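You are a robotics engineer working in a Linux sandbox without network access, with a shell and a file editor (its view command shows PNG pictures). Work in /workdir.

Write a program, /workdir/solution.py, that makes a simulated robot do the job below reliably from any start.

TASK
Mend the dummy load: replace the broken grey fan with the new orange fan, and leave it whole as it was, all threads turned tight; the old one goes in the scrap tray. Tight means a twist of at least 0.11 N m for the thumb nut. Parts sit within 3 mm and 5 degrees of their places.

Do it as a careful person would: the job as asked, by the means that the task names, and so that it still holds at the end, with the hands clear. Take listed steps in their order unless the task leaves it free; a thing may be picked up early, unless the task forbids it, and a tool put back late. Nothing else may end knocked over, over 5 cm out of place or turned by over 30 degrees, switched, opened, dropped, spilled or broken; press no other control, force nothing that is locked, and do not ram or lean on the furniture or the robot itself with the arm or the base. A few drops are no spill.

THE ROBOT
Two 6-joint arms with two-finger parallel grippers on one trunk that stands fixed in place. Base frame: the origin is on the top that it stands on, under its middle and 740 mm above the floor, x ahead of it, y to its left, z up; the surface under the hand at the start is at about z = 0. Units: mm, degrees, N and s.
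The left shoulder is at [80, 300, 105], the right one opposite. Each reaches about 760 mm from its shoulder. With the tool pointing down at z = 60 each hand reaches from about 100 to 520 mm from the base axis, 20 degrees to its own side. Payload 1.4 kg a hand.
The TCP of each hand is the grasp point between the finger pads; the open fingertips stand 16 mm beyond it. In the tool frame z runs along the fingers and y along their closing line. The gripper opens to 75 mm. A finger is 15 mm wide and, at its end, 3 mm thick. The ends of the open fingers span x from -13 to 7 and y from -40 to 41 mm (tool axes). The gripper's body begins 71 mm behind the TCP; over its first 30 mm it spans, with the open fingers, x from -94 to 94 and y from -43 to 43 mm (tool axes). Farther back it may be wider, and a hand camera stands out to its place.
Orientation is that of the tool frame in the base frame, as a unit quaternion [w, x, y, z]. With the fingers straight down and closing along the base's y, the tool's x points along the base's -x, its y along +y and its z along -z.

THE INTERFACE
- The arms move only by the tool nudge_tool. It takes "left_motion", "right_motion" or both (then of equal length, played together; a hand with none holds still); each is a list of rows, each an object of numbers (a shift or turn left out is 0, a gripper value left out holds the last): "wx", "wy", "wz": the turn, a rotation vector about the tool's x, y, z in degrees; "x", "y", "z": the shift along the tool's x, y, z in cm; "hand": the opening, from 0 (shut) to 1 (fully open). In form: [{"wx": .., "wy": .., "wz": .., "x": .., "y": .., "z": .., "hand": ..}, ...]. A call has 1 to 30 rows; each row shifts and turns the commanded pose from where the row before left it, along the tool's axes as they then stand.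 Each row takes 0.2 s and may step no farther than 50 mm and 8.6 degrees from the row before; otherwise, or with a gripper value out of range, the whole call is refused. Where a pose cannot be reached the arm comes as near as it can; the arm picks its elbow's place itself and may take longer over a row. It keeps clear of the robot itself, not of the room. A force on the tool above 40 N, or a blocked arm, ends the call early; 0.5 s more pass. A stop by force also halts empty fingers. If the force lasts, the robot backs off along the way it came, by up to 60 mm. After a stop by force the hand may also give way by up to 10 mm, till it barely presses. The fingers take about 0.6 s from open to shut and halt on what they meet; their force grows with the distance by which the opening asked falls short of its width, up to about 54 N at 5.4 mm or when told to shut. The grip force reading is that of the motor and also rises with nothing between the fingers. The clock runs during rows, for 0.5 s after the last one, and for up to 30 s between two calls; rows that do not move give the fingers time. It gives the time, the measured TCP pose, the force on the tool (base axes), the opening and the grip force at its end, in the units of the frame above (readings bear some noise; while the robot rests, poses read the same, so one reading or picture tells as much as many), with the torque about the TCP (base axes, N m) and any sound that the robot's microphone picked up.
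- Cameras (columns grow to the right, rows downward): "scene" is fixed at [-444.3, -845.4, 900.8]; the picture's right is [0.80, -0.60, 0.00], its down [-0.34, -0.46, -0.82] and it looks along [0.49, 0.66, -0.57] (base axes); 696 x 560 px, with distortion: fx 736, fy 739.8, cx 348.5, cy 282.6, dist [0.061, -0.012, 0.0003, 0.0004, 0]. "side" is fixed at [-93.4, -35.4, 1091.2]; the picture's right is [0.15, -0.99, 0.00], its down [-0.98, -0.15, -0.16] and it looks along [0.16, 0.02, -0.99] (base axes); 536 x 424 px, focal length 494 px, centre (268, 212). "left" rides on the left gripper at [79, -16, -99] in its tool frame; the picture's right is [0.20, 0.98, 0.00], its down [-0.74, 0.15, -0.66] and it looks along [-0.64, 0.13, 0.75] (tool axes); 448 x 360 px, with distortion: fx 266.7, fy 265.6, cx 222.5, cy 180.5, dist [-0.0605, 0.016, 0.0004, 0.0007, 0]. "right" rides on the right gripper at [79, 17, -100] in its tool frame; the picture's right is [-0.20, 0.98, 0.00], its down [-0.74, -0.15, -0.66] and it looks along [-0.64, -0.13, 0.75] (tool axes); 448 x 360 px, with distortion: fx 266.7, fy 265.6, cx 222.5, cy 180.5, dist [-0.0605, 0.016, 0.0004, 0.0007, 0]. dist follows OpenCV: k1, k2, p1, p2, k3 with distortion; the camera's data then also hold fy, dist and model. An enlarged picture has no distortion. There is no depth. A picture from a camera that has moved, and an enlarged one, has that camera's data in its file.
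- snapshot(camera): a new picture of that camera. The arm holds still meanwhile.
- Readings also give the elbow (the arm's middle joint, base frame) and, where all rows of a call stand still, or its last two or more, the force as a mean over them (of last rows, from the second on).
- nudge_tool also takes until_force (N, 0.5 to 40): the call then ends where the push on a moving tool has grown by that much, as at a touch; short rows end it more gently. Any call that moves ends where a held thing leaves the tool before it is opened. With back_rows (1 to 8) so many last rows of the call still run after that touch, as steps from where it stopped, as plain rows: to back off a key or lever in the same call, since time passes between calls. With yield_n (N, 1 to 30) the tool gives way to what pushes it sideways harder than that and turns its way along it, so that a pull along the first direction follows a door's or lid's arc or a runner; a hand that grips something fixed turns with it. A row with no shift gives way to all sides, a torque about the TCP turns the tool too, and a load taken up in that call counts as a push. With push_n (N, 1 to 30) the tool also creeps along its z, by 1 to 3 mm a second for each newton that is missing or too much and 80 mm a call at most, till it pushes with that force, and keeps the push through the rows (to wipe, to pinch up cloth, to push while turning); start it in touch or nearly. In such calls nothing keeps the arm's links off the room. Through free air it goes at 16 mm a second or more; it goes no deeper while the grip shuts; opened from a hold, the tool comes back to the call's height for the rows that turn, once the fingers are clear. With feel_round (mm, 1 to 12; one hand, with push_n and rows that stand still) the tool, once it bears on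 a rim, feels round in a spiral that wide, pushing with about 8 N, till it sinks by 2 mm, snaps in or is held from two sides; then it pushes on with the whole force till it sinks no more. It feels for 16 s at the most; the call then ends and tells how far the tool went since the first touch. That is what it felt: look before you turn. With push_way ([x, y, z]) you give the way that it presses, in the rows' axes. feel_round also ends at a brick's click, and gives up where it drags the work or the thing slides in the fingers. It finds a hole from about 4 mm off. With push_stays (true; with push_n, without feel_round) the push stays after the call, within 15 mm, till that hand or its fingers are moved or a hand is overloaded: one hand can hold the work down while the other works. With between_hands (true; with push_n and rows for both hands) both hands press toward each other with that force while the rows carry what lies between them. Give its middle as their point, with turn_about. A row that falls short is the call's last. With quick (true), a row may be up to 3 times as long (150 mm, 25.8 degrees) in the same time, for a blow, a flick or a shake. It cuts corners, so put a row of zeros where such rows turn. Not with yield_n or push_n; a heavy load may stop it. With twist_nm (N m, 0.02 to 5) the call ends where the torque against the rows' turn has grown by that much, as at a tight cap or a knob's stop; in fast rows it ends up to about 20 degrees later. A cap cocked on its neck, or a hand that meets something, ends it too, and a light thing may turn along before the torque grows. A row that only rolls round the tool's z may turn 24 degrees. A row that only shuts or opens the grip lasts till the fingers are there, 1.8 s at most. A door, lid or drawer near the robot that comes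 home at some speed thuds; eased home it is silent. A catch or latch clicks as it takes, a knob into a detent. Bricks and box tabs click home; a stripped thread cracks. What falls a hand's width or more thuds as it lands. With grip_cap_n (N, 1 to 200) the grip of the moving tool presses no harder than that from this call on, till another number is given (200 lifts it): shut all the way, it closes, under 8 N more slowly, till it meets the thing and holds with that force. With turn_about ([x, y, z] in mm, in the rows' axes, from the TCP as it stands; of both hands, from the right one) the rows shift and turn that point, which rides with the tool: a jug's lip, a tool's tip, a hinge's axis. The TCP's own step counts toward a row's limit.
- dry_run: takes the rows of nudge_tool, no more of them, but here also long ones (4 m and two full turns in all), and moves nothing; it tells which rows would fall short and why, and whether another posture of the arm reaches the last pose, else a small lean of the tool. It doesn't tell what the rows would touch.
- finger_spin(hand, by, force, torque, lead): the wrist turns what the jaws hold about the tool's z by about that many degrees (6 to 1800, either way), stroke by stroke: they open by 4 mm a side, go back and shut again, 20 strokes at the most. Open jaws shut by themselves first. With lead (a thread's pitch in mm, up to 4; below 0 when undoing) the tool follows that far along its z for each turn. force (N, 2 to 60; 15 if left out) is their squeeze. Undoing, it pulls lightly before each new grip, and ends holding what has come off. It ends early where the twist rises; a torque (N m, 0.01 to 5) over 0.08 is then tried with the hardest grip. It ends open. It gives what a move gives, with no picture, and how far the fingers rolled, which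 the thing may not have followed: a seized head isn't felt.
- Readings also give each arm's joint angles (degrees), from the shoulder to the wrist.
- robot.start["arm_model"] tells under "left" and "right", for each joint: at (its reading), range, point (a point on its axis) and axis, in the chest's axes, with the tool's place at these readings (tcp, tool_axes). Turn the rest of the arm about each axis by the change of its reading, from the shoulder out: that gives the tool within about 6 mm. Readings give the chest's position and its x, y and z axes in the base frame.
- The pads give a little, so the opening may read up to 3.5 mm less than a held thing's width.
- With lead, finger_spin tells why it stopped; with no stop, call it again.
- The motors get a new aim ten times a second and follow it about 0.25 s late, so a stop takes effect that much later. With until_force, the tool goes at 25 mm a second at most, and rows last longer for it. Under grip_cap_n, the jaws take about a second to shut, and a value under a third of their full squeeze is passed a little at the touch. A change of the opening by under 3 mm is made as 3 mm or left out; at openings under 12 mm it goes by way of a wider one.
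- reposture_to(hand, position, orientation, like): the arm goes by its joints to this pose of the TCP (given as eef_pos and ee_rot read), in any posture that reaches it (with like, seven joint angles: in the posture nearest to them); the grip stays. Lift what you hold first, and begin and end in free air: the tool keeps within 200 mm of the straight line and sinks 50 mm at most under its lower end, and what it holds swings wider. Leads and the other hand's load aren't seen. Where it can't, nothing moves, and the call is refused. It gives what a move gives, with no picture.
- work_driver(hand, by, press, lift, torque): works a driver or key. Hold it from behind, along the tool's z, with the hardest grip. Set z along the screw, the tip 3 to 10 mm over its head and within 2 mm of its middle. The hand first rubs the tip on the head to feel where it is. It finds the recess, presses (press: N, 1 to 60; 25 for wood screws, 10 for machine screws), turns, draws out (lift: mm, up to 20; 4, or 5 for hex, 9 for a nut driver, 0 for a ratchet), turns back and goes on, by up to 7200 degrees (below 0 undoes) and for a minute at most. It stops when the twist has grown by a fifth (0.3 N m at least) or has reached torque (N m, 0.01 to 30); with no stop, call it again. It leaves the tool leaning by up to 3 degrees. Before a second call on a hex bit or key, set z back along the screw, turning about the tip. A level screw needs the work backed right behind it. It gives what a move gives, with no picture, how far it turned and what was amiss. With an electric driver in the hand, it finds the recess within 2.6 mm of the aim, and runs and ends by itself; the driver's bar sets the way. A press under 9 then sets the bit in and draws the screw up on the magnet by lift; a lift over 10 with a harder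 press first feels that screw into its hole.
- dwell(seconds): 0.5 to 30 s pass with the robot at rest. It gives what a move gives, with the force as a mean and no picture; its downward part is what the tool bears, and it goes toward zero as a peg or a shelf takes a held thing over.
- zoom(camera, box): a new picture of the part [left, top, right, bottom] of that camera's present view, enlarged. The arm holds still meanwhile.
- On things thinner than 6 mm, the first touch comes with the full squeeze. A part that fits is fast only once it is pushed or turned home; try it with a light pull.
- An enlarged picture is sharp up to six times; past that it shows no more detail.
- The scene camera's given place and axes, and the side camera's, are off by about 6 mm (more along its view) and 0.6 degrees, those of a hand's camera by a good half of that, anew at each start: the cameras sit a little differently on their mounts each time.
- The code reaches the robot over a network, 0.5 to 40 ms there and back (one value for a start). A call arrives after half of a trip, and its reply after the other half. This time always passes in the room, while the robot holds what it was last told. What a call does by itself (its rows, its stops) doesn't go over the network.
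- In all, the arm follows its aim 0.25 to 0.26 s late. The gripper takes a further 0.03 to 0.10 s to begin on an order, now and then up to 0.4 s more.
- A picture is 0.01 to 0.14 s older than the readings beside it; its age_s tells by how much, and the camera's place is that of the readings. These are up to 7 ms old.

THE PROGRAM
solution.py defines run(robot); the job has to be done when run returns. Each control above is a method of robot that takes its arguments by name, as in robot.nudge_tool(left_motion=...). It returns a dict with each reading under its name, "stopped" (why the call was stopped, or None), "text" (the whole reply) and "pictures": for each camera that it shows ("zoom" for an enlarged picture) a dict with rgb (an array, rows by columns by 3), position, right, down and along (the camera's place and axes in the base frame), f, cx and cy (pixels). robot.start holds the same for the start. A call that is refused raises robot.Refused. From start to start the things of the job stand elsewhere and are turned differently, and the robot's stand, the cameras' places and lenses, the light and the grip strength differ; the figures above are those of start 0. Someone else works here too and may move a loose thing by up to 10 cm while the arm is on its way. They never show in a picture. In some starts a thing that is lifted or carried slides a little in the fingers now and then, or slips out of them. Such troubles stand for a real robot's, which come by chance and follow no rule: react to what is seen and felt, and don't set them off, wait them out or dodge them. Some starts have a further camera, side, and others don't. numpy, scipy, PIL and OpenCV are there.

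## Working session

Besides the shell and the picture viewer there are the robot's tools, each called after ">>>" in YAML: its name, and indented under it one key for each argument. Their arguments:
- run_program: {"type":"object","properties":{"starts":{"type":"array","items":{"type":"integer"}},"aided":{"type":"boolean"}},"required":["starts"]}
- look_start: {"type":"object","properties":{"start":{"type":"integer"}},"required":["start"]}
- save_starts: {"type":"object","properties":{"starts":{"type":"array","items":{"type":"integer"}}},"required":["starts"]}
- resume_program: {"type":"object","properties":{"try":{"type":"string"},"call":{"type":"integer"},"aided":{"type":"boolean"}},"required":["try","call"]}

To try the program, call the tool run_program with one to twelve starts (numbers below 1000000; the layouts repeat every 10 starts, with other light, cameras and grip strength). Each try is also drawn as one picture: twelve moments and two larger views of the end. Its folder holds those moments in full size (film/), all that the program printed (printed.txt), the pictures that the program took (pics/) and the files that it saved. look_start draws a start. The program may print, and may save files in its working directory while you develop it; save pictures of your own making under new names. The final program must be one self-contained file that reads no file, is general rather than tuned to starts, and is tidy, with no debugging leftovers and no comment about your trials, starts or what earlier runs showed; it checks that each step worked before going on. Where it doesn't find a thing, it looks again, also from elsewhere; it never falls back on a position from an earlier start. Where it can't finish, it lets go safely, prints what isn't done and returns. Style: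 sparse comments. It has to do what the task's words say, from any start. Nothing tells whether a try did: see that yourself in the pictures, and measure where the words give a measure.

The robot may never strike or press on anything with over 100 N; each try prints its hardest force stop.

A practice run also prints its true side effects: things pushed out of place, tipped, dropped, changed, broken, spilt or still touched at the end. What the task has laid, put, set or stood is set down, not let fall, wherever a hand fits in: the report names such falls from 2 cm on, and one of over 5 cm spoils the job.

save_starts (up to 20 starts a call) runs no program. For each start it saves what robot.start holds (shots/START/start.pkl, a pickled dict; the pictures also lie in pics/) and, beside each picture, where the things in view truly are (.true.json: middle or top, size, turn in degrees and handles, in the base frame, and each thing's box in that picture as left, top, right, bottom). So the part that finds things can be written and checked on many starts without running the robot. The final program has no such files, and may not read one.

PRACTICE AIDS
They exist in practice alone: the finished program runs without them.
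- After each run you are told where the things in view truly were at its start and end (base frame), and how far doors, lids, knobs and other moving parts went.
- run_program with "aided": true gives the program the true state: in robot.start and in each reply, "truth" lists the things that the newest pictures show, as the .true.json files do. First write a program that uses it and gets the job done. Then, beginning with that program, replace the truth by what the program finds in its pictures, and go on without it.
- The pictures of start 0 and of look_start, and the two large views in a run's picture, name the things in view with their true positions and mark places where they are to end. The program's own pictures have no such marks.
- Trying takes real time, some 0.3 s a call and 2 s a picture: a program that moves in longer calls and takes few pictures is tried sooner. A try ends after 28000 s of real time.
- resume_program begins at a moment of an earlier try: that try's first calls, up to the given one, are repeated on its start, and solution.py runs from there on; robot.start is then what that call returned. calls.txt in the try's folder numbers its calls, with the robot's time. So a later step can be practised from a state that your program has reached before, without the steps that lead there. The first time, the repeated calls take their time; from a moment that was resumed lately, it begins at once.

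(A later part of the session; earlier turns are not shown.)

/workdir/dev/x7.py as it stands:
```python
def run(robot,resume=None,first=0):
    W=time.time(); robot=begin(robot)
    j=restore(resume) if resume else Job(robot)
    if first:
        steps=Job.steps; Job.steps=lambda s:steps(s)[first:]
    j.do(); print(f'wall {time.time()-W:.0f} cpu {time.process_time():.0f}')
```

```bash
cd /workdir/dev && wc -l p*.py harness.py x7.py plan.py && cat p0_head.py p1_vision.py
```

```text
   103 p0_head.py
   292 p1_vision.py
   113 p2_models.py
    64 p3_chain.py
   225 p4_arm.py
    86 p5_world.py
   223 p6_room.py
   118 p7_find.py
   720 p8_job.py
    86 plan.py
    67 harness.py
     6 x7.py
    86 plan.py
  2189 total
"""Replaces the fan of the dummy load.

The fixed cameras tell roughly where things are. Every grasp and every fit is then guided by the hand's
camera: edge models of the parts are fitted to its pictures, which gives their poses relative to the fingers.
Lengths are in mm, angles in degrees, poses are 4x4 matrices in the base frame.
"""
import itertools

import cv2
import numpy as np
from scipy.spatial import ConvexHull
from scipy.spatial.transform import Rotation

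norm = np.linalg.norm
UP = np.array([0.0, 0.0, 1.0])


class Trouble(Exception):
    pass


class NoWay(Trouble):
    pass


class Lost(Trouble):
    def __init__(self, thing):
        super().__init__(f"the {thing.name} is not where it was")
        self.thing = thing


# ---------------------------------------------------------------- geometry

def rot(w):
    return cv2.Rodrigues(np.radians(np.asarray(w, float)))[0]


def rotvec(R):
    return np.degrees(Rotation.from_matrix(R[..., :3, :3]).as_rotvec())


def pose(p=(0, 0, 0), R=None):
    T = np.eye(4)
    T[:3, 3] = p
    if R is not None:
        T[:3, :3] = R
    return T


def flat(x, y, z=0.0, yaw=0.0):
    return pose((x, y, z), rot((0, 0, yaw)))


def down(x, y, z, yaw=0.0):
    return pose((x, y, z), rot((0, 0, yaw)) @ np.diag([-1.0, 1.0, -1.0]))


def inv(T):
    return pose(-T[:3, :3].T @ T[:3, 3], T[:3, :3].T)


def apply(T, P):
    return np.asarray(P, float) @ T[:3, :3].T + T[:3, 3]


def shifted(T, d):
    return pose(d) @ T


def raised(T, z):
    return shifted(T, (0, 0, z))


def turned(T, w, about):
    R = rot(w)
    return pose(about - R @ about, R) @ T


def gap(A, B):
    """Shift and turn that lead from pose A to pose B."""
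    return np.concatenate([B[..., :3, 3] - A[..., :3, 3], rotvec(B[..., :3, :3] @ A[..., :3, :3].swapaxes(-1, -2))], -1)


def yaw_of(T):
    return np.degrees(np.arctan2(T[1, 0] - T[0, 1], T[0, 0] + T[1, 1]))


def tilt_of(T):
    return np.degrees(np.arccos(np.clip(T[2, 2], -1, 1)))


def wrap(a, period=360.0):
    return (a + period / 2) % period - period / 2


def unit(v):
    return v / np.maximum(norm(v, axis=-1, keepdims=True), 1e-9)


def nearest_rotation(M):
    u, _, v = np.linalg.svd(M)
    return u @ v


# ---------------------------------------------------------------- pictures and edge models

class Picture:
    def __init__(self, data):
        self.rgb = np.asarray(data["rgb"], np.float32)
        self.size = np.array(self.rgb.shape[1::-1])
        axes = np.array([data["right"], data["down"], data["along"]]).T
        self.T = pose(data["position"], nearest_rotation(axes))
        self.f = np.array([data["f"], data.get("fy", data["f"])])
        self.c = np.array([data["cx"], data["cy"]]) - 0.5
        self.dist = np.array(data.get("dist", np.zeros(5)), float)
        self.smooth = cv2.GaussianBlur(self.rgb, (0, 0), 0.7)

    @property
    def eye(self):
        return self.T[:3, 3]

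    def depth(self, P):
        return (P - self.eye) @ self.T[:3, 2]

    def project(self, P):
        Q = (np.asarray(P, float) - self.eye) @ self.T[:3, :3]
        x, y = np.moveaxis(np.clip(Q[..., :2] / np.maximum(Q[..., 2:], 1.0), -3, 3), -1, 0)
        k1, k2, p1, p2, k3 = self.dist
        r2 = np.minimum(x * x + y * y, 2.0)
        k = 1 + r2 * (k1 + r2 * (k2 + r2 * k3))
        return np.stack([x * k + 2 * p1 * x * y + p2 * (r2 + 2 * x * x),
                         y * k + 2 * p2 * x * y + p1 * (r2 + 2 * y * y)], -1) * self.f + self.c

    def ray(self, uv):
        q = ((np.asarray(uv, float) - self.c) / self.f).reshape(-1, 1, 2)
        q = cv2.undistortPoints(q, np.eye(3), self.dist).reshape(-1, 2)
        return unit(np.c_[q, np.ones(len(q))] @ self.T[:3, :3].T).reshape(np.shape(uv)[:-1] + (3,))

    def at_height(self, uv, z):
        d = self.ray(uv)
        return self.eye + d * (z - self.eye[2]) / np.minimum(d[..., 2:], -1e-3)

    def inside(self, uv, margin=2):
        return np.all((uv >= margin) & (uv <= self.size - 1 - margin), -1)

    def colours(self, uv, image=None):
        m = np.asarray(uv, np.float32).reshape(len(uv), -1, 2)
        image = self.smooth if image is None else image
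        out = cv2.remap(image, m, None, cv2.INTER_LINEAR, borderMode=cv2.BORDER_REPLICATE)
        return out.reshape(np.shape(uv)[:-1] + image.shape[2:])


class Solid:
    """A convex body, given by its corner points."""

    def __init__(self, points):
        self.points = np.asarray(points, float)
        self.planes = np.unique(ConvexHull(self.points).equations.round(5), axis=0)

    def crossed(self, eye, P, far=1.0, grow=0.0):
        """Which of the sight lines from eye to P (up to far times that length) pass through the body."""
        slope = (P - eye) @ self.planes[:, :3].T
        slope[np.abs(slope) < 1e-9] = 1e-9
        t = (grow - self.planes[:, 3] - self.planes[:, :3] @ eye) / slope
        enter = np.where(slope < 0, t, 0).max(1)
        return enter < np.minimum(np.where(slope > 0, t, np.inf).min(1), far)

    def outline(self, eye, step):
        """Points on the silhouette, with its direction and the way inward."""
        middle = self.points.mean(0)
        w = unit(middle - eye)
        u = unit(np.cross(w, (0.31, 0.83, 0.46)))
        d = self.points - eye
        flatten = np.c_[d @ u, d @ np.cross(w, u)] / np.maximum(d @ w, 1.0)[:, None]
        a = self.points[cv2.convexHull((1000 * flatten).astype(np.float32), returnPoints=False)[:, 0]]
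        e = np.roll(a, -1, 0) - a
        length = np.maximum(norm(e, axis=1), 1e-9)
        end = np.cumsum(length)
        s = np.arange(step / 2, end[-1], step)
        i = np.searchsorted(end, s)
        P = a[i] + e[i] * (1 - (end[i] - s) / length[i])[:, None]
        return P, unit(e[i]), unit(middle - P)


def box(x, y, z):
    return Solid(list(itertools.product(x, y, z)))


def circle(x, y, z, r, n):
    a = (np.arange(n) + 0.5) * 2 * np.pi / n
    return np.c_[x + r * np.cos(a), y + r * np.sin(a), np.full(n, float(z))]


def lathe(x, y, profile, n=32):
    return Solid(np.vstack([circle(x, y, z, r, n) for r, z in profile]))


# How the colour changes across an edge, going inward; the shorter the vector, the more any change will do.
BRIGHT = (0.58, 0.58, 0.58)
DARK = (-0.58, -0.58, -0.58)
WARM = (0.75, 0.0, -0.66)
BRASSY = (0.45, 0.0, -0.4)
REDDER = (0.85, -0.37, -0.37)
GREENER = (-0.75, 0.1, -0.65)
ANY = (0.0, 0.0, 0.0)


class Model:
    def __init__(self, centre=(0, 0, 0)):
        self.centre = np.array(centre, float)
        self.solids, self.outlines, self.see_through = [], [], []
        self.marks = np.zeros((0, 16))

    @property
    def points(self):
        return np.vstack([s.points for s in self.solids])

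    def body(self, solid, colour=None, step=3.0, weight=1.0, union=()):
        self.solids.append(solid)
        if colour is not None:
            self.outlines.append((solid, colour, step, weight, union))
        return solid

    def mark(self, P, along, inward, colour, weight=1.0, wall=0):
        """wall: 1 or -1 where a wall below the edge faces inward or outward; the edge counts while that is hidden."""
        columns = [np.broadcast_to(v, P.shape) for v in (P, along, inward, colour)]
        self.marks = np.vstack([self.marks, np.c_[np.hstack(columns), np.full(len(P), weight), wall * columns[2]]])

    def line(self, a, b, inward, colour, step=3.0, weight=1.0, wall=0):
        a, b = np.array(a, float), np.array(b, float)
        n = max(1, round(norm(b - a) / step))
        self.mark(a + np.outer((np.arange(n) + 0.5) / n, b - a), unit(b - a), inward, colour, weight, wall)

    def rectangle(self, x, y, z, colour, step=3.0, weight=1.0, wall=0):
        for i, sign in ((0, 1), (1, -1)):
            self.line((x[0], y[i], z), (x[1], y[i], z), (0, sign, 0), colour, step, weight, wall)
            self.line((x[i], y[0], z), (x[i], y[1], z), (sign, 0, 0), colour, step, weight, wall)

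    def ring(self, x, y, z, r, colour, n, weight=1.0, wall=0):
        P = circle(x, y, z, r, n)
        inward = unit((x, y, z) - P)
        self.mark(P, np.cross(inward, UP), inward, colour, weight, wall)

    def plus(self, other, T):
        """This model with another one standing at T."""
        both = Model(self.centre)
        moved = {s: Solid(apply(T, s.points)) for s in other.solids}
        both.solids = self.solids + list(moved.values())
        both.see_through = self.see_through + [moved[s] for s in other.see_through]
        both.outlines = self.outlines + [(moved[s], c, step, w, [moved[u] for u in union])
                                         for s, c, step, w, union in other.outlines]
        m, R = other.marks, T[:3, :3].T
        both.marks = np.vstack([self.marks, np.c_[apply(T, m[:, :3]), m[:, 3:6] @ R, m[:, 6:9] @ R, m[:, 9:13],
                                                 m[:, 13:] @ R]])
        return both

    def edges(self, X, eye, others=()):
        """The edge points that are in sight: place, direction, way inward, colour change, weight."""
        e = apply(inv(X), eye)
        rows = [self.marks[np.sum(self.marks[:, 13:] * unit(e - self.marks[:, :3]), 1) < 0.05, :13]]
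        for solid, colour, step, weight, union in self.outlines:
            P, along, inward = solid.outline(e, step)
            free = np.ones(len(P), bool)
            for s in union:
                if s is not solid:
                    free &= ~s.crossed(e, P, np.inf, 0.3)
            rows.append(np.c_[P, along, inward, np.tile((*colour, weight), (len(P), 1))][free])
        E = np.vstack(rows)
        for s in self.solids:
            hidden = s.crossed(e, E[:, :3], 1.0, -0.25)
            if s in self.see_through:
                hidden &= (E[:, :3] @ s.planes[:, :3].T + s.planes[:, 3]).max(1) > -0.2
            E = E[~hidden]
        for model, Y in others:
            Z = inv(Y) @ X
            for s in model.solids:
                E = E[~s.crossed(apply(Z, e), apply(Z, E[:, :3]), 1.0, 1.0)]
        return E


def in_picture(pic, E, X, margin=2):
    """The edge points that lie in the picture, their pixels and their inward normals there."""
    P = apply(X, E[:, :3])
    uv = pic.project(P)
    t = pic.project(P + 0.2 * E[:, 3:6] @ X[:3, :3].T) - uv
    n = unit(t[:, ::-1] * (1, -1))
    n *= np.where(np.sum(n * (pic.project(P + 0.2 * E[:, 6:9] @ X[:3, :3].T) - uv), 1) < 0, -1, 1)[:, None]
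    keep = pic.inside(uv, margin) & (pic.depth(P) > 20) & (norm(t, axis=1) * pic.depth(P) > 0.03 * pic.f[0])
    return E[keep], uv[keep], n[keep]


def response(change, colour):
    return np.sum(change * colour, -1) + 0.7 * (1 - norm(colour, axis=-1)).clip(0) * norm(change, axis=-1)


def find_edges(pic, E, uv, n, reach):
    """Seeks each edge along its normal: how far off it lies, and how clear it is (0 to 1)."""
    s = np.arange(-np.ceil(reach) - 2, np.ceil(reach) + 2.1, 0.5)
    line = uv[:, None] + s[:, None] * n[:, None]
    side = (n[:, ::-1] * (1, -1))[:, None]
    profile = sum(pic.colours(line + k * side) for k in (-1.2, 0, 1.2)) / 3
    r = response(profile[:, 4:] - profile[:, :-4], E[:, None, 9:12])
    s = s[2:-2]
    peak = (r[:, 1:-1] >= r[:, :-2]) & (r[:, 1:-1] > r[:, 2:])
    merit = np.where(peak, np.sqrt(np.maximum(r[:, 1:-1], 0)) * np.exp(-0.7 * (s[1:-1] / reach) ** 2), 0)
    i, k = np.arange(len(E)), merit.argmax(1) + 1
    a, b, c = r[i, k - 1], r[i, k], r[i, k + 1]
    offset = s[k] + 0.25 * np.clip((a - c) / np.minimum(a - 2 * b + c, -1e-6), -2, 2)
    return offset, np.where(merit.max(1) > 0, np.clip((b - 3.0) / 12.0, 0, 1), 0)


class Fit:
    """A model's pose X, the share of its edges that were found there, and the covariance of shift and turn."""

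    def __init__(self, X, share=0.0, count=0, cov=None):
        self.X, self.share, self.count = X, share, count
        self.cov = np.eye(6) * 1e4 if cov is None else cov


def fit(pics, model, X, spread, reaches=(4, 2.5, 1.5, 1.0), others=(), prior=None):
    """Fits the model to pictures taken from one place. spread: the prior's covariance; reaches in mm."""
    prior = X if prior is None else prior
    prior_info = np.linalg.inv(spread if np.ndim(spread) == 2 else np.diag(np.square(spread)))
    at = pose(model.centre)
    for reach in reaches:
        seen = model.edges(X, pics[0].eye, others)
        scale = max(pics[0].depth(apply(X, model.centre)), 50.0)
        found = []
        for pic in pics:
            E, uv, n = in_picture(pic, seen, X)
            if len(E):
                px = max(reach * pic.f[0] / scale, 1.5)
                offset, clear = find_edges(pic, E, uv, n, px)
                found.append((pic, E, uv + offset[:, None] * n, n, clear, px))
        count = sum(len(f[1]) for f in found)
        if count < 8:
            return Fit(X)
        for _ in range(4):
            H, g = prior_info.copy(), prior_info @ gap(X @ at, prior @ at)
            centre, good, total = apply(X, model.centre), 0.0, 0.0
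            for pic, E, target, n, clear, px in found:
                P = apply(X, E[:, :3])
                uv = pic.project(P)
                G = np.stack([np.sum((pic.project(P + 0.1 * d) - uv) * n, 1) * 10 for d in np.eye(3)], 1)
                J = np.c_[G, np.radians(np.cross(P - centre, G))]
                r = np.sum((target - uv) * n, 1)
                fine = np.hypot(0.5, 0.12 * pic.f[0] / scale)
                sigma = max(fine, 0.25 * px)
                w = 0.5 * E[:, 12] * clear / (1 + (r / sigma) ** 2) ** 2 / sigma ** 2
                H += (J.T * w) @ J
                g += (J.T * w) @ r
                good += np.sum(E[:, 12] * np.minimum(2 * clear, 1) * np.exp(-0.25 * (r / fine) ** 2))
                total += E[:, 12].sum()
            d = np.linalg.solve(H, g)
            X = shifted(turned(X, d[3:], centre), d[:3])
    return Fit(X, good / total, count, np.linalg.inv(H))


def sweep(pic, model, poses, radius, others=(), keep=3):
    """Slides the model, in each of the poses, over the picture by up to radius (mm); gives the best matches."""
    scale = pic.f[0] / max(pic.depth(apply(poses[0], model.centre)), 50.0)
    step = max(1.0, 0.8 * scale, radius * scale / 20)
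    image = cv2.GaussianBlur(pic.rgb, (0, 0), 0.8 * step)
    gx, gy = (cv2.Sobel(image, cv2.CV_32F, *d, scale=step / 4) for d in ((1, 0), (0, 1)))
    gradient = np.concatenate([gx, gy], 2)
    k = int(radius * scale / step)
    grid = np.stack(np.meshgrid(np.arange(-k, k + 1), np.arange(-k, k + 1)), -1) * step
    matches = []
    for X in poses:
        E, uv, n = in_picture(pic, model.edges(X, pic.eye, others), X, -radius * scale / 2)
        if len(E) < 8:
            continue
        pick = np.linspace(0, len(E) - 1, min(len(E), 260)).astype(int)
        E, uv, n = E[pick], uv[pick], n[pick].astype(np.float32)
        at = np.rint(uv[:, None] + grid.reshape(1, -1, 2)).astype(int)
        ok = pic.inside(at, 1)
        G = gradient[np.clip(at[..., 1], 0, pic.size[1] - 1), np.clip(at[..., 0], 0, pic.size[0] - 1)]
        nx, ny = n[:, :1, None], n[:, 1:, None]
        across = response(G[..., :3] * nx + G[..., 3:] * ny, E[:, None, 9:12].astype(np.float32))
        along = norm(G[..., 3:] * nx - G[..., :3] * ny, axis=-1)
        r = np.clip((across - 0.7 * along) / 14, 0, 1) * ok
        score = (E[:, 12] @ r / (0.7 * E[:, 12] @ ok + 0.3 * E[:, 12].sum())).reshape(grid.shape[:2]).astype(np.float32)
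        peaks = np.argwhere(score >= cv2.dilate(score, np.ones((5, 5))))
        middle = uv.mean(0)
        for i, j in sorted(peaks, key=lambda p: -score[tuple(p)])[:keep]:
            matches.append((score[i, j], X, middle, middle + grid[i, j]))
    best = []
    for score, X, a, b in sorted(matches, key=lambda m: -m[0]):
        Y = turned(X, np.degrees(np.cross(pic.ray(a), pic.ray(b))), pic.eye)
        if all(norm(gap(Y, Z) / (4, 4, 4, 8, 8, 8)) > 1 for Z in best):
            best.append(Y)
        if len(best) == keep:
            break
    return best
```

```bash
cd /workdir/dev && cat p2_models.py p3_chain.py
```

```text
# ---------------------------------------------------------------- the parts

STUDS = ((25.0, 25.0), (-25.0, -25.0))
CORNERS = tuple(itertools.product((25.0, -25.0), repeat=2))
BOARD_TOP, SINK_TOP, FAN_TOP, GUARD_TOP, STUD_TOP = 13.5, 48.0, 73.0, 76.0, 82.0
THREAD, PITCH = 4.3, 0.7
TRAY_FLOOR = 4.0
FLOORS = (0, BOARD_TOP, SINK_TOP, FAN_TOP, GUARD_TOP, FAN_TOP + 15)
TWIST = 0.2


def load_model():
    m = Model((0, 0, 60))
    m.body(box((-85, 85), (-60, 60), (0, 7.5)))
    m.rectangle((-84.9, 84.9), (-59.9, 59.9), 7.5, (0.9, 0, 0.3), 6, 0.3)
    m.body(box((-75, 75), (-52, 52), (12.5, 13.5)), GREENER, 4)
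    for y in (14, -6):
        m.body(box((-69.9, -48.2), (y - 4.45, y + 4.45), (13.5, 22.7)), BRIGHT, 4, 0.5)
    for y in (18, 0):
        m.body(lathe(60, y, ((5, 13.5), (5, 27.6)), 12))
        m.ring(60, y, 27.6, 3.5, BRIGHT, 8, 0.5)
    for x, y in itertools.product((-70, 70), (-47, 47)):
        m.ring(x, y, 14.9, 2.45, BRIGHT, 6, 0.5)
    m.body(box((-42, 42), (-30, 30), (13.5, SINK_TOP)))
    m.body(box((-11, 11), (-41.5, -30), (13.5, 48)))
    for x, y in STUDS:
        m.body(lathe(x, y, ((2, SINK_TOP), (2, STUD_TOP)), 8))
    return m


def guard_model():
    m = Model((0, 0, 8))
    m.body(box((-30.1, 30.1), (-30.1, 30.1), (0, 3)), BRIGHT)
    m.body(lathe(0, 0, ((23, 3), (23, 15))))
    for x, y in CORNERS:
        m.ring(x, y, 3, 2.35, DARK, 8, 0.3)
    for inner, outer, n in ((5.0, 7.8, 12), (9.7, 12.3, 20), (14.2, 16.8, 28), (18.65, 21.0, 36)):
        m.ring(0, 0, 15, inner, BRIGHT, n - 4, 0.8, -1)
        m.ring(0, 0, 15, outer, DARK, n, 0.8, 1)
    return m


def nut_model():
    m = Model((0, 0, 18))
    pieces = [lathe(0, 0, ((9.28, 14.3), (10.18, 15), (10.18, 22.75), (9.28, 24)), 48),
              lathe(0, 0, ((4.5, 2), (4.5, 14.3))), lathe(0, 0, ((6.5, 0), (6.5, 3.5), (4.5, 5.5)))]
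    for s in pieces:
        m.body(s, BRASSY, 1.5, 1.0, pieces)
    m.ring(0, 0, 24, 2.3, DARK, 12)
    m.ring(0, 0, 24, 9.3, ANY, 32)
    return m


def fan_model(orange):
    m = Model((0, 0, 15))
    frame, plug = box((-30, 30), (-30, 30), (0, 25)), box((-6.75, 6.75), (-36.9, -30), (0, 15))
    m.body(frame, DARK, 3, 1.0, (plug,))
    m.see_through.append(frame)
    m.body(plug, BRIGHT, 2, 1.0, (frame,))
    m.rectangle((-30, 30), (-30, 30), 25, ANY, 3, 0.5)
    for x, y in CORNERS:
        m.ring(x, y, 24.1, 2.55, DARK, 10, 1.0, -1)
        m.ring(x, y, 25, 3.2, DARK, 10, 0.7, 1)
    if orange:
        m.ring(0, 0, 25, 28.2, WARM, 48, 0.7, 1)
        m.ring(0, 0, 21.7, 12.5, BRIGHT, 28, 1.0, -1)
        for k in range(7):
            R = rot((0, 0, 21.2 + k * 360 / 7))
            m.line(R @ (14, 0, 21.9), R @ (25, 1.7, 21.9), R @ (0, -1, 0), (0.9, 0.3, 0), 2.0)
    return m


def tray_model():
    m = Model((0, 0, 14))
    m.outlines.append((box((-70, 70), (-60, 60), (0, 28)), REDDER, 4, 1.0, ()))
    m.body(box((-70, 70), (-60, 60), (0, TRAY_FLOOR)))
    for sign in (1, -1):
        m.body(box((67 * sign, 70 * sign), (-60, 60), (0, 28)))
        m.body(box((-70, 70), (57 * sign, 60 * sign), (0, 28)))
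    m.rectangle((-67, 67), (-57, 57), 28, DARK, 6, 0.5)
    return m


def leaflet_model():
    m = Model((0, 0, 100))
    m.body(Solid([(x, y, z) for x in (-210, 210) for y, z in ((-97, 0), (97, 0), (0, 265))]))
    return m


def stand_model(bases):
    m = Model((0, 0, 200))
    m.body(lathe(0, 0, ((56, 0), (56, 95)), 12))
    m.body(Solid(np.vstack([circle(0, 0, 90, 42, 12), circle(-60, 0, 600, 60, 12)])))
    for x, y in bases:
        m.body(box((x - 47, x + 47), (y - 111, y + 111), (0, 77)))
    return m


def fingers_model(width):
    # z, front x, back x, inner y at the front and at the back, outer y
    levels = ((16, 5.9, -4, 0, 0, 2.65), (13.3, 6.4, -7.9, 0, 0, 3.0), (-10.9, 6.4, -26.4, 0, 0, 7.3),
              (-42, 6.9, -56.9, 1.5, 2.8, 19.7), (-66, 7, -95, 1.5, 3, 26))
    m = Model()
    for side in (1, -1):
        rings = [[(x, side * (width / 2 + y), z) for x, y in ((front, a), (front, out), (back, b), (back, out))]
                 for z, front, back, a, b, out in levels]
        pieces = [Solid(rings[0] + rings[1] + rings[2]), Solid(rings[2] + rings[3]), Solid(rings[3] + rings[4])]
        m.body(pieces[0], DARK, 1.0, 1.0, pieces)
        m.body(pieces[1], DARK, 2.0, 0.7, pieces)
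        m.body(pieces[2])
    return m



# ---------------------------------------------------------------- arms

JOINTS = [0, 1, 3, 4, 5, 6]


class Chain:
    """An arm's kinematics. Joint angles and poses may come in stacks."""

    def __init__(self, model, chest):
        self.at = np.array(model["at"])[JOINTS]
        self.limits = np.array(model["range"])[JOINTS]
        self.points = np.array(model["point"])[JOINTS] + chest
        self.axes = unit(np.array(model["axis"])[JOINTS])
        self.skews = np.cross(np.eye(3), self.axes[:, None])
        self.tool = pose(np.array(model["tcp"]) + chest, nearest_rotation(np.array(model["tool_axes"]).T))
        self.base = self.points[0, :2]

    def links(self, q):
        """The tool's pose, and the joints' axes and points."""
        angles = np.radians(q - self.at)[..., None, None]
        turns = np.eye(3) + np.sin(angles) * self.skews + (1 - np.cos(angles)) * (self.skews @ self.skews)
        T, axes, points = np.tile(np.eye(4), np.shape(q)[:-1] + (1, 1)), [], []
        for i in range(6):
            axes.append(T[..., :3, :3] @ self.axes[i])
            points.append(T[..., :3, :3] @ self.points[i] + T[..., :3, 3])
            T[..., :3, :3] = T[..., :3, :3] @ turns[..., i, :, :]
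            T[..., :3, 3] = points[i] - T[..., :3, :3] @ self.points[i]
        return T @ self.tool, np.stack(axes, -2), np.stack(points, -2)

    def state(self, q):
        """The tool's pose and its Jacobian (per degree)."""
        T, axes, points = self.links(q)
        shifts = np.radians(np.cross(axes, T[..., None, :3, 3] - points))
        return T, np.concatenate([shifts, axes], -1).swapaxes(-1, -2)

    def forward(self, q):
        return self.links(q)[0]

    def bearing(self, p):
        return np.degrees(np.arctan2(p[..., 1] - self.base[1], p[..., 0] - self.base[0]))

    def solve(self, T, q=None):
        """Joint angles for the pose, whatever the limits; NaN if the arm is too short."""
        if q is None:
            bearing = self.bearing(T[..., :3, 3])
            roll = wrap(np.degrees(np.arctan2(-T[..., 0, 1], T[..., 1, 1])) - bearing)
            q = np.stack(np.broadcast_arrays(bearing * self.axes[0, 2], 15, 90, 75, 90, roll * self.axes[5, 2]), -1)
        q = np.nan_to_num(np.array(q, float), nan=45)
        for _ in range(14):
            F, J = self.state(q)
            e = gap(F, T)
            solved = np.abs(e).max(-1, keepdims=True) < 0.005
            if solved.all():
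                break
            Jt = J.swapaxes(-1, -2)
            d = np.linalg.solve(Jt @ J + 1e-4 * np.eye(6), Jt @ e[..., None])[..., 0]
            q += d * 25 / np.maximum(np.abs(d).max(-1, keepdims=True), 25)
        return np.where(solved, q, np.nan)

    def slack(self, q):
        """Degrees left to the nearest joint limit."""
        return np.nan_to_num(np.minimum(q - self.limits[:, 0], self.limits[:, 1] - q).min(-1), nan=-90)
```

```bash
cd /workdir/dev && cat p4_arm.py p5_world.py
```

```text
SHORT = "out of reach"


def carried_to(J, tool, point):
    """The tool's Jacobian, for a point that rides with the tool."""
    return np.vstack([J[:3] + np.radians(np.cross(J[3:].T, point - tool[:3, 3])).T, J[3:]])


class Arm:
    """One arm. Its true joint angles are the read ones plus offsets, which the cameras find out."""

    def __init__(self, robot, side):
        self.robot, self.side = robot, side
        start = robot.start
        self.chain = Chain(start["arm_model"][side], np.array(start["chest position"]))
        self.offset = np.zeros(6)
        # How far the aim has to lead each joint, upward and downward, before friction lets it move.
        self.lead = np.array([[0.4, 0.85, 0.9, 0.65, 0.72, 0.8], [0.4, 1.05, 1.0, 0.75, 0.72, 0.85]])
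        self.aim = None
        self.held = None
        self.note(start)
        self.view = Picture(start["pictures"][side])
        self.mount = inv(self.read) @ self.view.T
        self.first = self.q
        self.calibrated = False

    def note(self, reply):
        w, x, y, z = reply[self.side + "_ee_rot"]
        self.reply = reply
        self.read = pose(reply[self.side + "_eef_pos"], Rotation.from_quat((x, y, z, w)).as_matrix())
        self.width = reply[self.side + "_gripper_width"]
        q = np.array(reply[self.side + "_joint angles"])[JOINTS]
        F, J = self.chain.state(q)
        weight = np.array([25, 25, 25, 150, 150, 150])
        self.q = q + np.linalg.solve(J.T * weight @ J + 500 * np.eye(6), J.T * weight @ gap(F, self.read))
        return reply

    @property
    def joints(self):
        return self.q + self.offset

    @property
    def tool(self):
        return self.chain.forward(self.joints)

    def slack(self, q):
        return self.chain.slack(q - self.offset)

    def resync(self):
        """Sets the aim, which cannot be read, to where the arm is."""
        T = self.chain.forward(self.q)
        x, y, z, w = Rotation.from_matrix(T[:3, :3]).as_quat().tolist()
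        self.aim = self.q.copy()
        self.note(self.robot.reposture_to(hand=self.side, position=T[:3, 3].tolist(), orientation=[w, x, y, z],
                                          like=self.reply[self.side + "_joint angles"]))

    def nudge(self, rows, **options):
        reply = self.note(self.robot.nudge_tool(**{self.side + "_motion": rows}, **options))
        stopped = reply["stopped"] or (SHORT if SHORT in reply["text"] else None)
        if stopped or "push_n" in options:
            self.aim = None
        if self.held and (self.width < self.held.width - 6 or "left the tool" in (stopped or "")):
            raise Lost(self.release())
        return stopped

    def release(self):
        thing, self.held = self.held, None
        thing.X, thing.in_hand = self.tool @ thing.in_hand, None
        return thing

    def play(self, aims, still=0, width=None, **options):
        """Takes the aim through these joint angles, a row for each. Tells why it was stopped, if it was."""
        rows, A = [], self.chain.forward(self.aim)
        for q in aims:
            B = self.chain.forward(q)
            while True:
                d, w = (B[:3, 3] - A[:3, 3]) @ A[:3, :3], rotvec(inv(A) @ B)
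                n = np.ceil(max(norm(d) / 48, norm(w) / (25 if options.get("quick") else 8.4), 1e-6))
                rows.append(dict(zip(("x", "y", "z", "wx", "wy", "wz"), (np.r_[d / 10, w] / n).tolist())))
                A = A @ pose(d / n, rot(w / n))
                if n == 1:
                    break
        rows += [{"x": 0.0} for _ in range(still)]
        if width is not None:
            rows[0]["hand"] = float(np.clip(width / 75, 0, 1))
        if len(aims):
            self.aim = np.array(aims[-1])
        for i in range(0, len(rows), 30):
            stopped = self.nudge(rows[i:i + 30], **options)
            if stopped:
                return stopped

    def follow(self, path, still=1, **options):
        """Moves through true joint angles, the aim leading each joint by its friction."""
        if self.aim is None:
            self.resync()
        at, aim, aims, way = self.q.copy(), self.aim.copy(), [], np.zeros(6)
        for q in path:
            q = np.clip(q - self.offset, self.chain.limits[:, 0] + 1.1, self.chain.limits[:, 1] - 1.1)
            moves = np.abs(q - at) > 0.04
            way = np.where(moves, np.sign(q - at), way)
            at = np.where(moves, q, at)
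            aim = np.where(moves, q + np.where(way > 0, self.lead[0], -self.lead[1]),
                           np.clip(aim, at - 0.8 * self.lead[1], at + 0.8 * self.lead[0]))
            aims.append(aim)
        return self.play(aims, still, **options)

    def line(self, T, step=20.0, start=None):
        """True joint angles along the straight way to a tool pose."""
        q = self.joints if start is None else start
        A = self.chain.forward(q)
        e = gap(A, T)
        n = int(max(norm(e[:3]) / step, norm(e[3:]) / min(7.0, step / 2))) + 1
        path = []
        for k in np.arange(1, n + 1) / n:
            q = self.chain.solve(pose(A[:3, 3] + k * e[:3], rot(k * e[3:]) @ A[:3, :3]), q)
            if np.isnan(q[0]):
                raise Trouble("a place is out of the arm's reach")
            path.append(q)
        return path

    def go(self, T, step=20.0, **options):
        return self.follow(self.line(T, step), **options)

    def settle(self, T, within=(0.5, 0.5, 1.0, 0.6, 0.6, 0.6), point=(0, 0, 16), tries=5):
        """Brings a point of the tool close to its place at T, moving as few joints as will do."""
        within = np.array(within, float)
        subsets = [list(c) for n in range(1, 7) for c in itertools.combinations(range(6), n)]
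        for attempt in range(tries + 1):
            tool, J = self.chain.state(self.joints)
            e = gap(tool @ pose(point), T @ pose(point)) / within
            if max(norm(e[:2]), abs(e[2]), norm(e[3:5]), abs(e[5])) < 1:
                return True
            if attempt == tries:
                return False
            J = carried_to(J, tool, apply(tool, point)) / within[:, None]
            options = []
            for s in subsets:
                d = np.linalg.solve(J[:, s].T @ J[:, s] + 0.01 * np.eye(len(s)), J[:, s].T @ e)
                options.append((np.sum((J[:, s] @ d - e) ** 2) + np.sum((0.09 * J[:, s]) ** 2), s, d))
            _, s, d = min(options, key=lambda o: o[0])
            before, goal = self.q, self.joints
            goal[s] += d
            if self.follow([goal]):
                return False
            for j, step in zip(s, d):
                way = np.sign(step)
                if abs(step) > 0.04:
                    short = way * (goal[j] - self.joints[j])
                    stuck = way * (self.q[j] - before[j]) < 0.06
                    change = max(0.08, 0.6 * short) if stuck else 0.4 * short
                    self.lead[int(way < 0), j] = np.clip(self.lead[int(way < 0), j] + change, 0.25, 1.6)

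    def grip(self, width, force=None):
        if self.aim is None:
            self.resync()
        self.play([], 1, width, **({} if force is None else {"grip_cap_n": force}))

    def balls(self, Q, width, held=None):
        """Balls (x, y, z, radius) that cover the arm, the hand and what it holds, for each row of joint angles."""
        blade = [(x, y, z, r) for xs, y, z, r in (((-4, 4), 1.5, 13.5, 2.5), ((-10, -3, 3), 2, 7, 3.5),
                                                  ((-16, -7, 2), 3, -2, 4.5), ((-24, -12, 0), 4, -13, 6),
                                                  ((-36, -19, -2), 7, -28, 9), ((-55, -30, -6), 11, -48, 14),
                                                  ((-86,), 12, -72, 10))
                 for x in xs]
        hand = [(x, side * (width / 2 + y), z, r) for side in (1, -1) for x, y, z, r in blade]
        hand += [(x, y, -88, 18) for x in (-77, -44, -10) for y in (-30, 0, 30)]
        hand += [(-44, 0, z, 40) for z in (-125, -175, -225)] + [(*self.mount[:3, 3] + (5, 0, -8), 20), (35, 0, -125, 18)]
        if held:
            hand += [(*p, 0) for p in apply(held.in_hand, held.lattice)]
        hand = np.array(hand)
        T, _, joints = self.chain.links(Q)
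        P = hand[:, :3] @ T[:, :3, :3].swapaxes(1, 2) + T[:, None, :3, 3]
        links = [joints[:, i] + k * (joints[:, i + 1] - joints[:, i]) for i in (1, 2, 3) for k in (0.25, 0.5, 0.75, 1)]
        radii = np.r_[hand[:, 3], np.full(len(links), 45.0)]
        return np.concatenate([P, np.stack(links, 1)], 1), radii

    def folded(self, Q):
        """How far the hand is from its own upper arm, which is thickest at the shoulder."""
        P, radii = self.balls(Q, 75)
        joints = self.chain.links(Q)[2]
        P, bone = P[:, :-12] - joints[:, None, 1], (joints[:, 2] - joints[:, 1])[:, None]
        along = np.clip(np.sum(P * bone, -1) / np.sum(bone * bone, -1), 0, 1)
        apart = np.minimum(norm(P - along[..., None] * bone, axis=-1) - 50, norm(P, axis=-1) - 73)
        return (apart - radii[:-12]).min(1)

    # The hand's camera

    def picture(self, points=None, margin=0.0):
        """A new picture, enlarged to hold the points with a margin (mm) if any are given."""
        self.view.T = self.tool @ self.mount
        pic = photograph(self.robot, self.side, self.view, points, margin)
        pic.T = self.view.T
        return pic

    def calibrate(self):
        """Finds how the camera sits on the hand from where it sees the fingers."""
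        nominal, fingers = self.mount, fingers_model(self.width)
        pics = [self.picture(), self.picture(apply(self.tool, [(0, -48, 10), (0, 48, 10), (0, 0, -25)]), 8)]
        pics[0].T = pics[1].T
        fits = [fit(pics, fingers, X, [3] * 3 + [0.3] * 3, (4, 3, 2, 1), prior=self.tool)
                for X in sweep(pics[0], fingers, [self.tool], 12)]
        best = max(fits, key=lambda f: f.share)
        if best.share > 0.6:
            self.mount, self.calibrated = inv(best.X) @ self.tool @ nominal, True
        return best.share

    def in_the_way(self):
        things = [(fingers_model(self.width), self.tool)]
        return things + ([(self.held.model, self.tool @ self.held.in_hand)] if self.held else [])


def photograph(robot, camera, view, points=None, margin=0.0):
    if points is None:
        return Picture(robot.snapshot(camera=camera)["pictures"][camera])
    points = np.asarray(points, float)
    uv = np.clip(view.project(points), 0, view.size)
    pad = margin * view.f[0] / max(view.depth(points).mean(), 50.0)
    low, high = np.maximum(uv.min(0) - pad, 0), np.minimum(uv.max(0) + pad, view.size)
    half = view.size / 2 * np.clip(((high - low) / view.size).max(), 1 / 6, 1)
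    middle = np.clip((low + high) / 2, half, view.size - half)
    corners = np.clip(np.rint([middle - half, middle + half]), 0, view.size).astype(int)
    return Picture(robot.zoom(camera=camera, box=corners.ravel().tolist())["pictures"]["zoom"])


# ---------------------------------------------------------------- where things are

class Eyes:
    """Measures poses with the hand cameras, and learns the arms' joint offsets from them (a Kalman filter)."""

    PLAY = np.diag(np.square([0.15, 0.2, 0.2, 0.2, 0.15, 0.2]))
    PLANAR = [0, 1, 5]

    def __init__(self, arms):
        self.arms = arms
        self.P = np.diag([1.5 ** 2] * 12 + [15.0 ** 2, 15.0 ** 2, 5.0 ** 2])
        self.anchor = None

    def move_anchor(self, X, doubt):
        self.anchor = np.array([X[0, 3], X[1, 3], yaw_of(X)])
        self.P[12:], self.P[:, 12:] = 0, 0
        self.P[12:, 12:] = np.diag(np.square([doubt[0], doubt[0], doubt[1]]))

    def match(self, pics, model, guess, spread, others, least=0.55):
        """Fits the model near the guess; where that is poor, it is sought over the whole range of doubt."""
        deviation = np.sqrt(np.diag(spread))
        reach, turn = 2.5 * deviation[:3].max(), 2.0 * deviation[5]
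        best = Fit(guess)
        if reach < 6:
            best = fit(pics, model, guess, spread, (3, 2, 1.5, 1), others)
        if best.share < least + 0.15:
            centre, n = apply(guess, model.centre), int(min(turn, 180) / 4)
            poses = [turned(guess, (0, 0, 4 * k), centre) for k in range(-n, n + 1)]
            for X in sweep(pics[0], model, poses, max(reach, 8), others, 4):
                for coarse in ((), (12, 8, 6)) if reach > 12 else ((),):
                    f = fit(pics, model, X, spread, (*coarse, 4, 3, 2, 1.5, 1), others, guess)
                    best = max(best, f, key=lambda f: f.share)
        return best

    def measure(self, arm, model, guess, doubt=None, alike=(), least=0.55):
        """The pose of a model that stands near the guess; doubt: mm and degrees, None for the anchor.
        alike: turns that leave it looking nearly the same, and have to be ruled out."""
        tool, J = arm.chain.state(arm.joints)
        centre = apply(guess, model.centre)
        J = carried_to(J, tool, centre)
        k = 6 * self.arms.index(arm)
        H = np.zeros((6, 15))
        H[:, k:k + 6] = -J
        S = J @ self.PLAY @ J.T + np.diag(np.square([0.4, 0.4, 0.6, 0.25, 0.25, 0.25]))
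        if doubt is None:
            H[self.PLANAR, 12:] = np.eye(3)
        else:
            S[self.PLANAR, self.PLANAR] += np.square([doubt[0], doubt[0], doubt[1]])
        S += H @ self.P @ H.T
        pics = [arm.picture(apply(guess, model.points), 4 + 2.5 * np.sqrt(S.diagonal()[:2].max()))]
        tool = arm.tool
        f = self.match(pics, model, guess, S, arm.in_the_way(), least)
        for turn, X in [(flat(0, 0, 0, a), f.X) for a in alike]:
            other = fit(pics, model, X @ turn, S, (3, 2, 1.5, 1), arm.in_the_way())
            say('alike', f.share, other.share)
            if other.share > f.share + 0.01:
                f = other
        guess = min([guess @ flat(0, 0, 0, a) for a in (0, *alike)], key=lambda G: norm(gap(G, f.X)[3:]))
        if f.share < least:
            return None
        e = gap(guess @ pose(model.centre), f.X @ pose(model.centre))
        K = self.P @ H.T @ np.linalg.inv(S)
        d = K @ e
        if e @ np.linalg.solve(S, e) < 40 and (doubt or abs(wrap(yaw_of(guess) - self.anchor[2])) < 45):
            self.P -= K @ (S - f.cov) @ K.T
            for i, a in enumerate(self.arms):
                a.offset = a.offset + d[6 * i:6 * i + 6]
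            self.anchor += d[12:]
        elif doubt is None:
            self.move_anchor(f.X, (2, 1))
        return arm.tool @ inv(tool) @ f.X

    def in_hand(self, arm, doubt=(1.5, 3.0), least=0.5):
        """Measures anew how the held thing sits in the fingers; gives the picture, or None if it isn't there."""
        thing = arm.held
        pic = arm.picture(apply(arm.tool @ thing.in_hand, thing.model.points), 4 + 2 * doubt[0])
        tool = arm.tool
        guess = tool @ thing.in_hand
        spread = np.diag(np.square([doubt[0]] * 3 + [doubt[1]] * 3))
        f = self.match([pic], thing.model, guess, spread, arm.in_the_way()[:1], least)
        if f.share < least:
            return None
        thing.in_hand = inv(tool) @ f.X
        return pic
```

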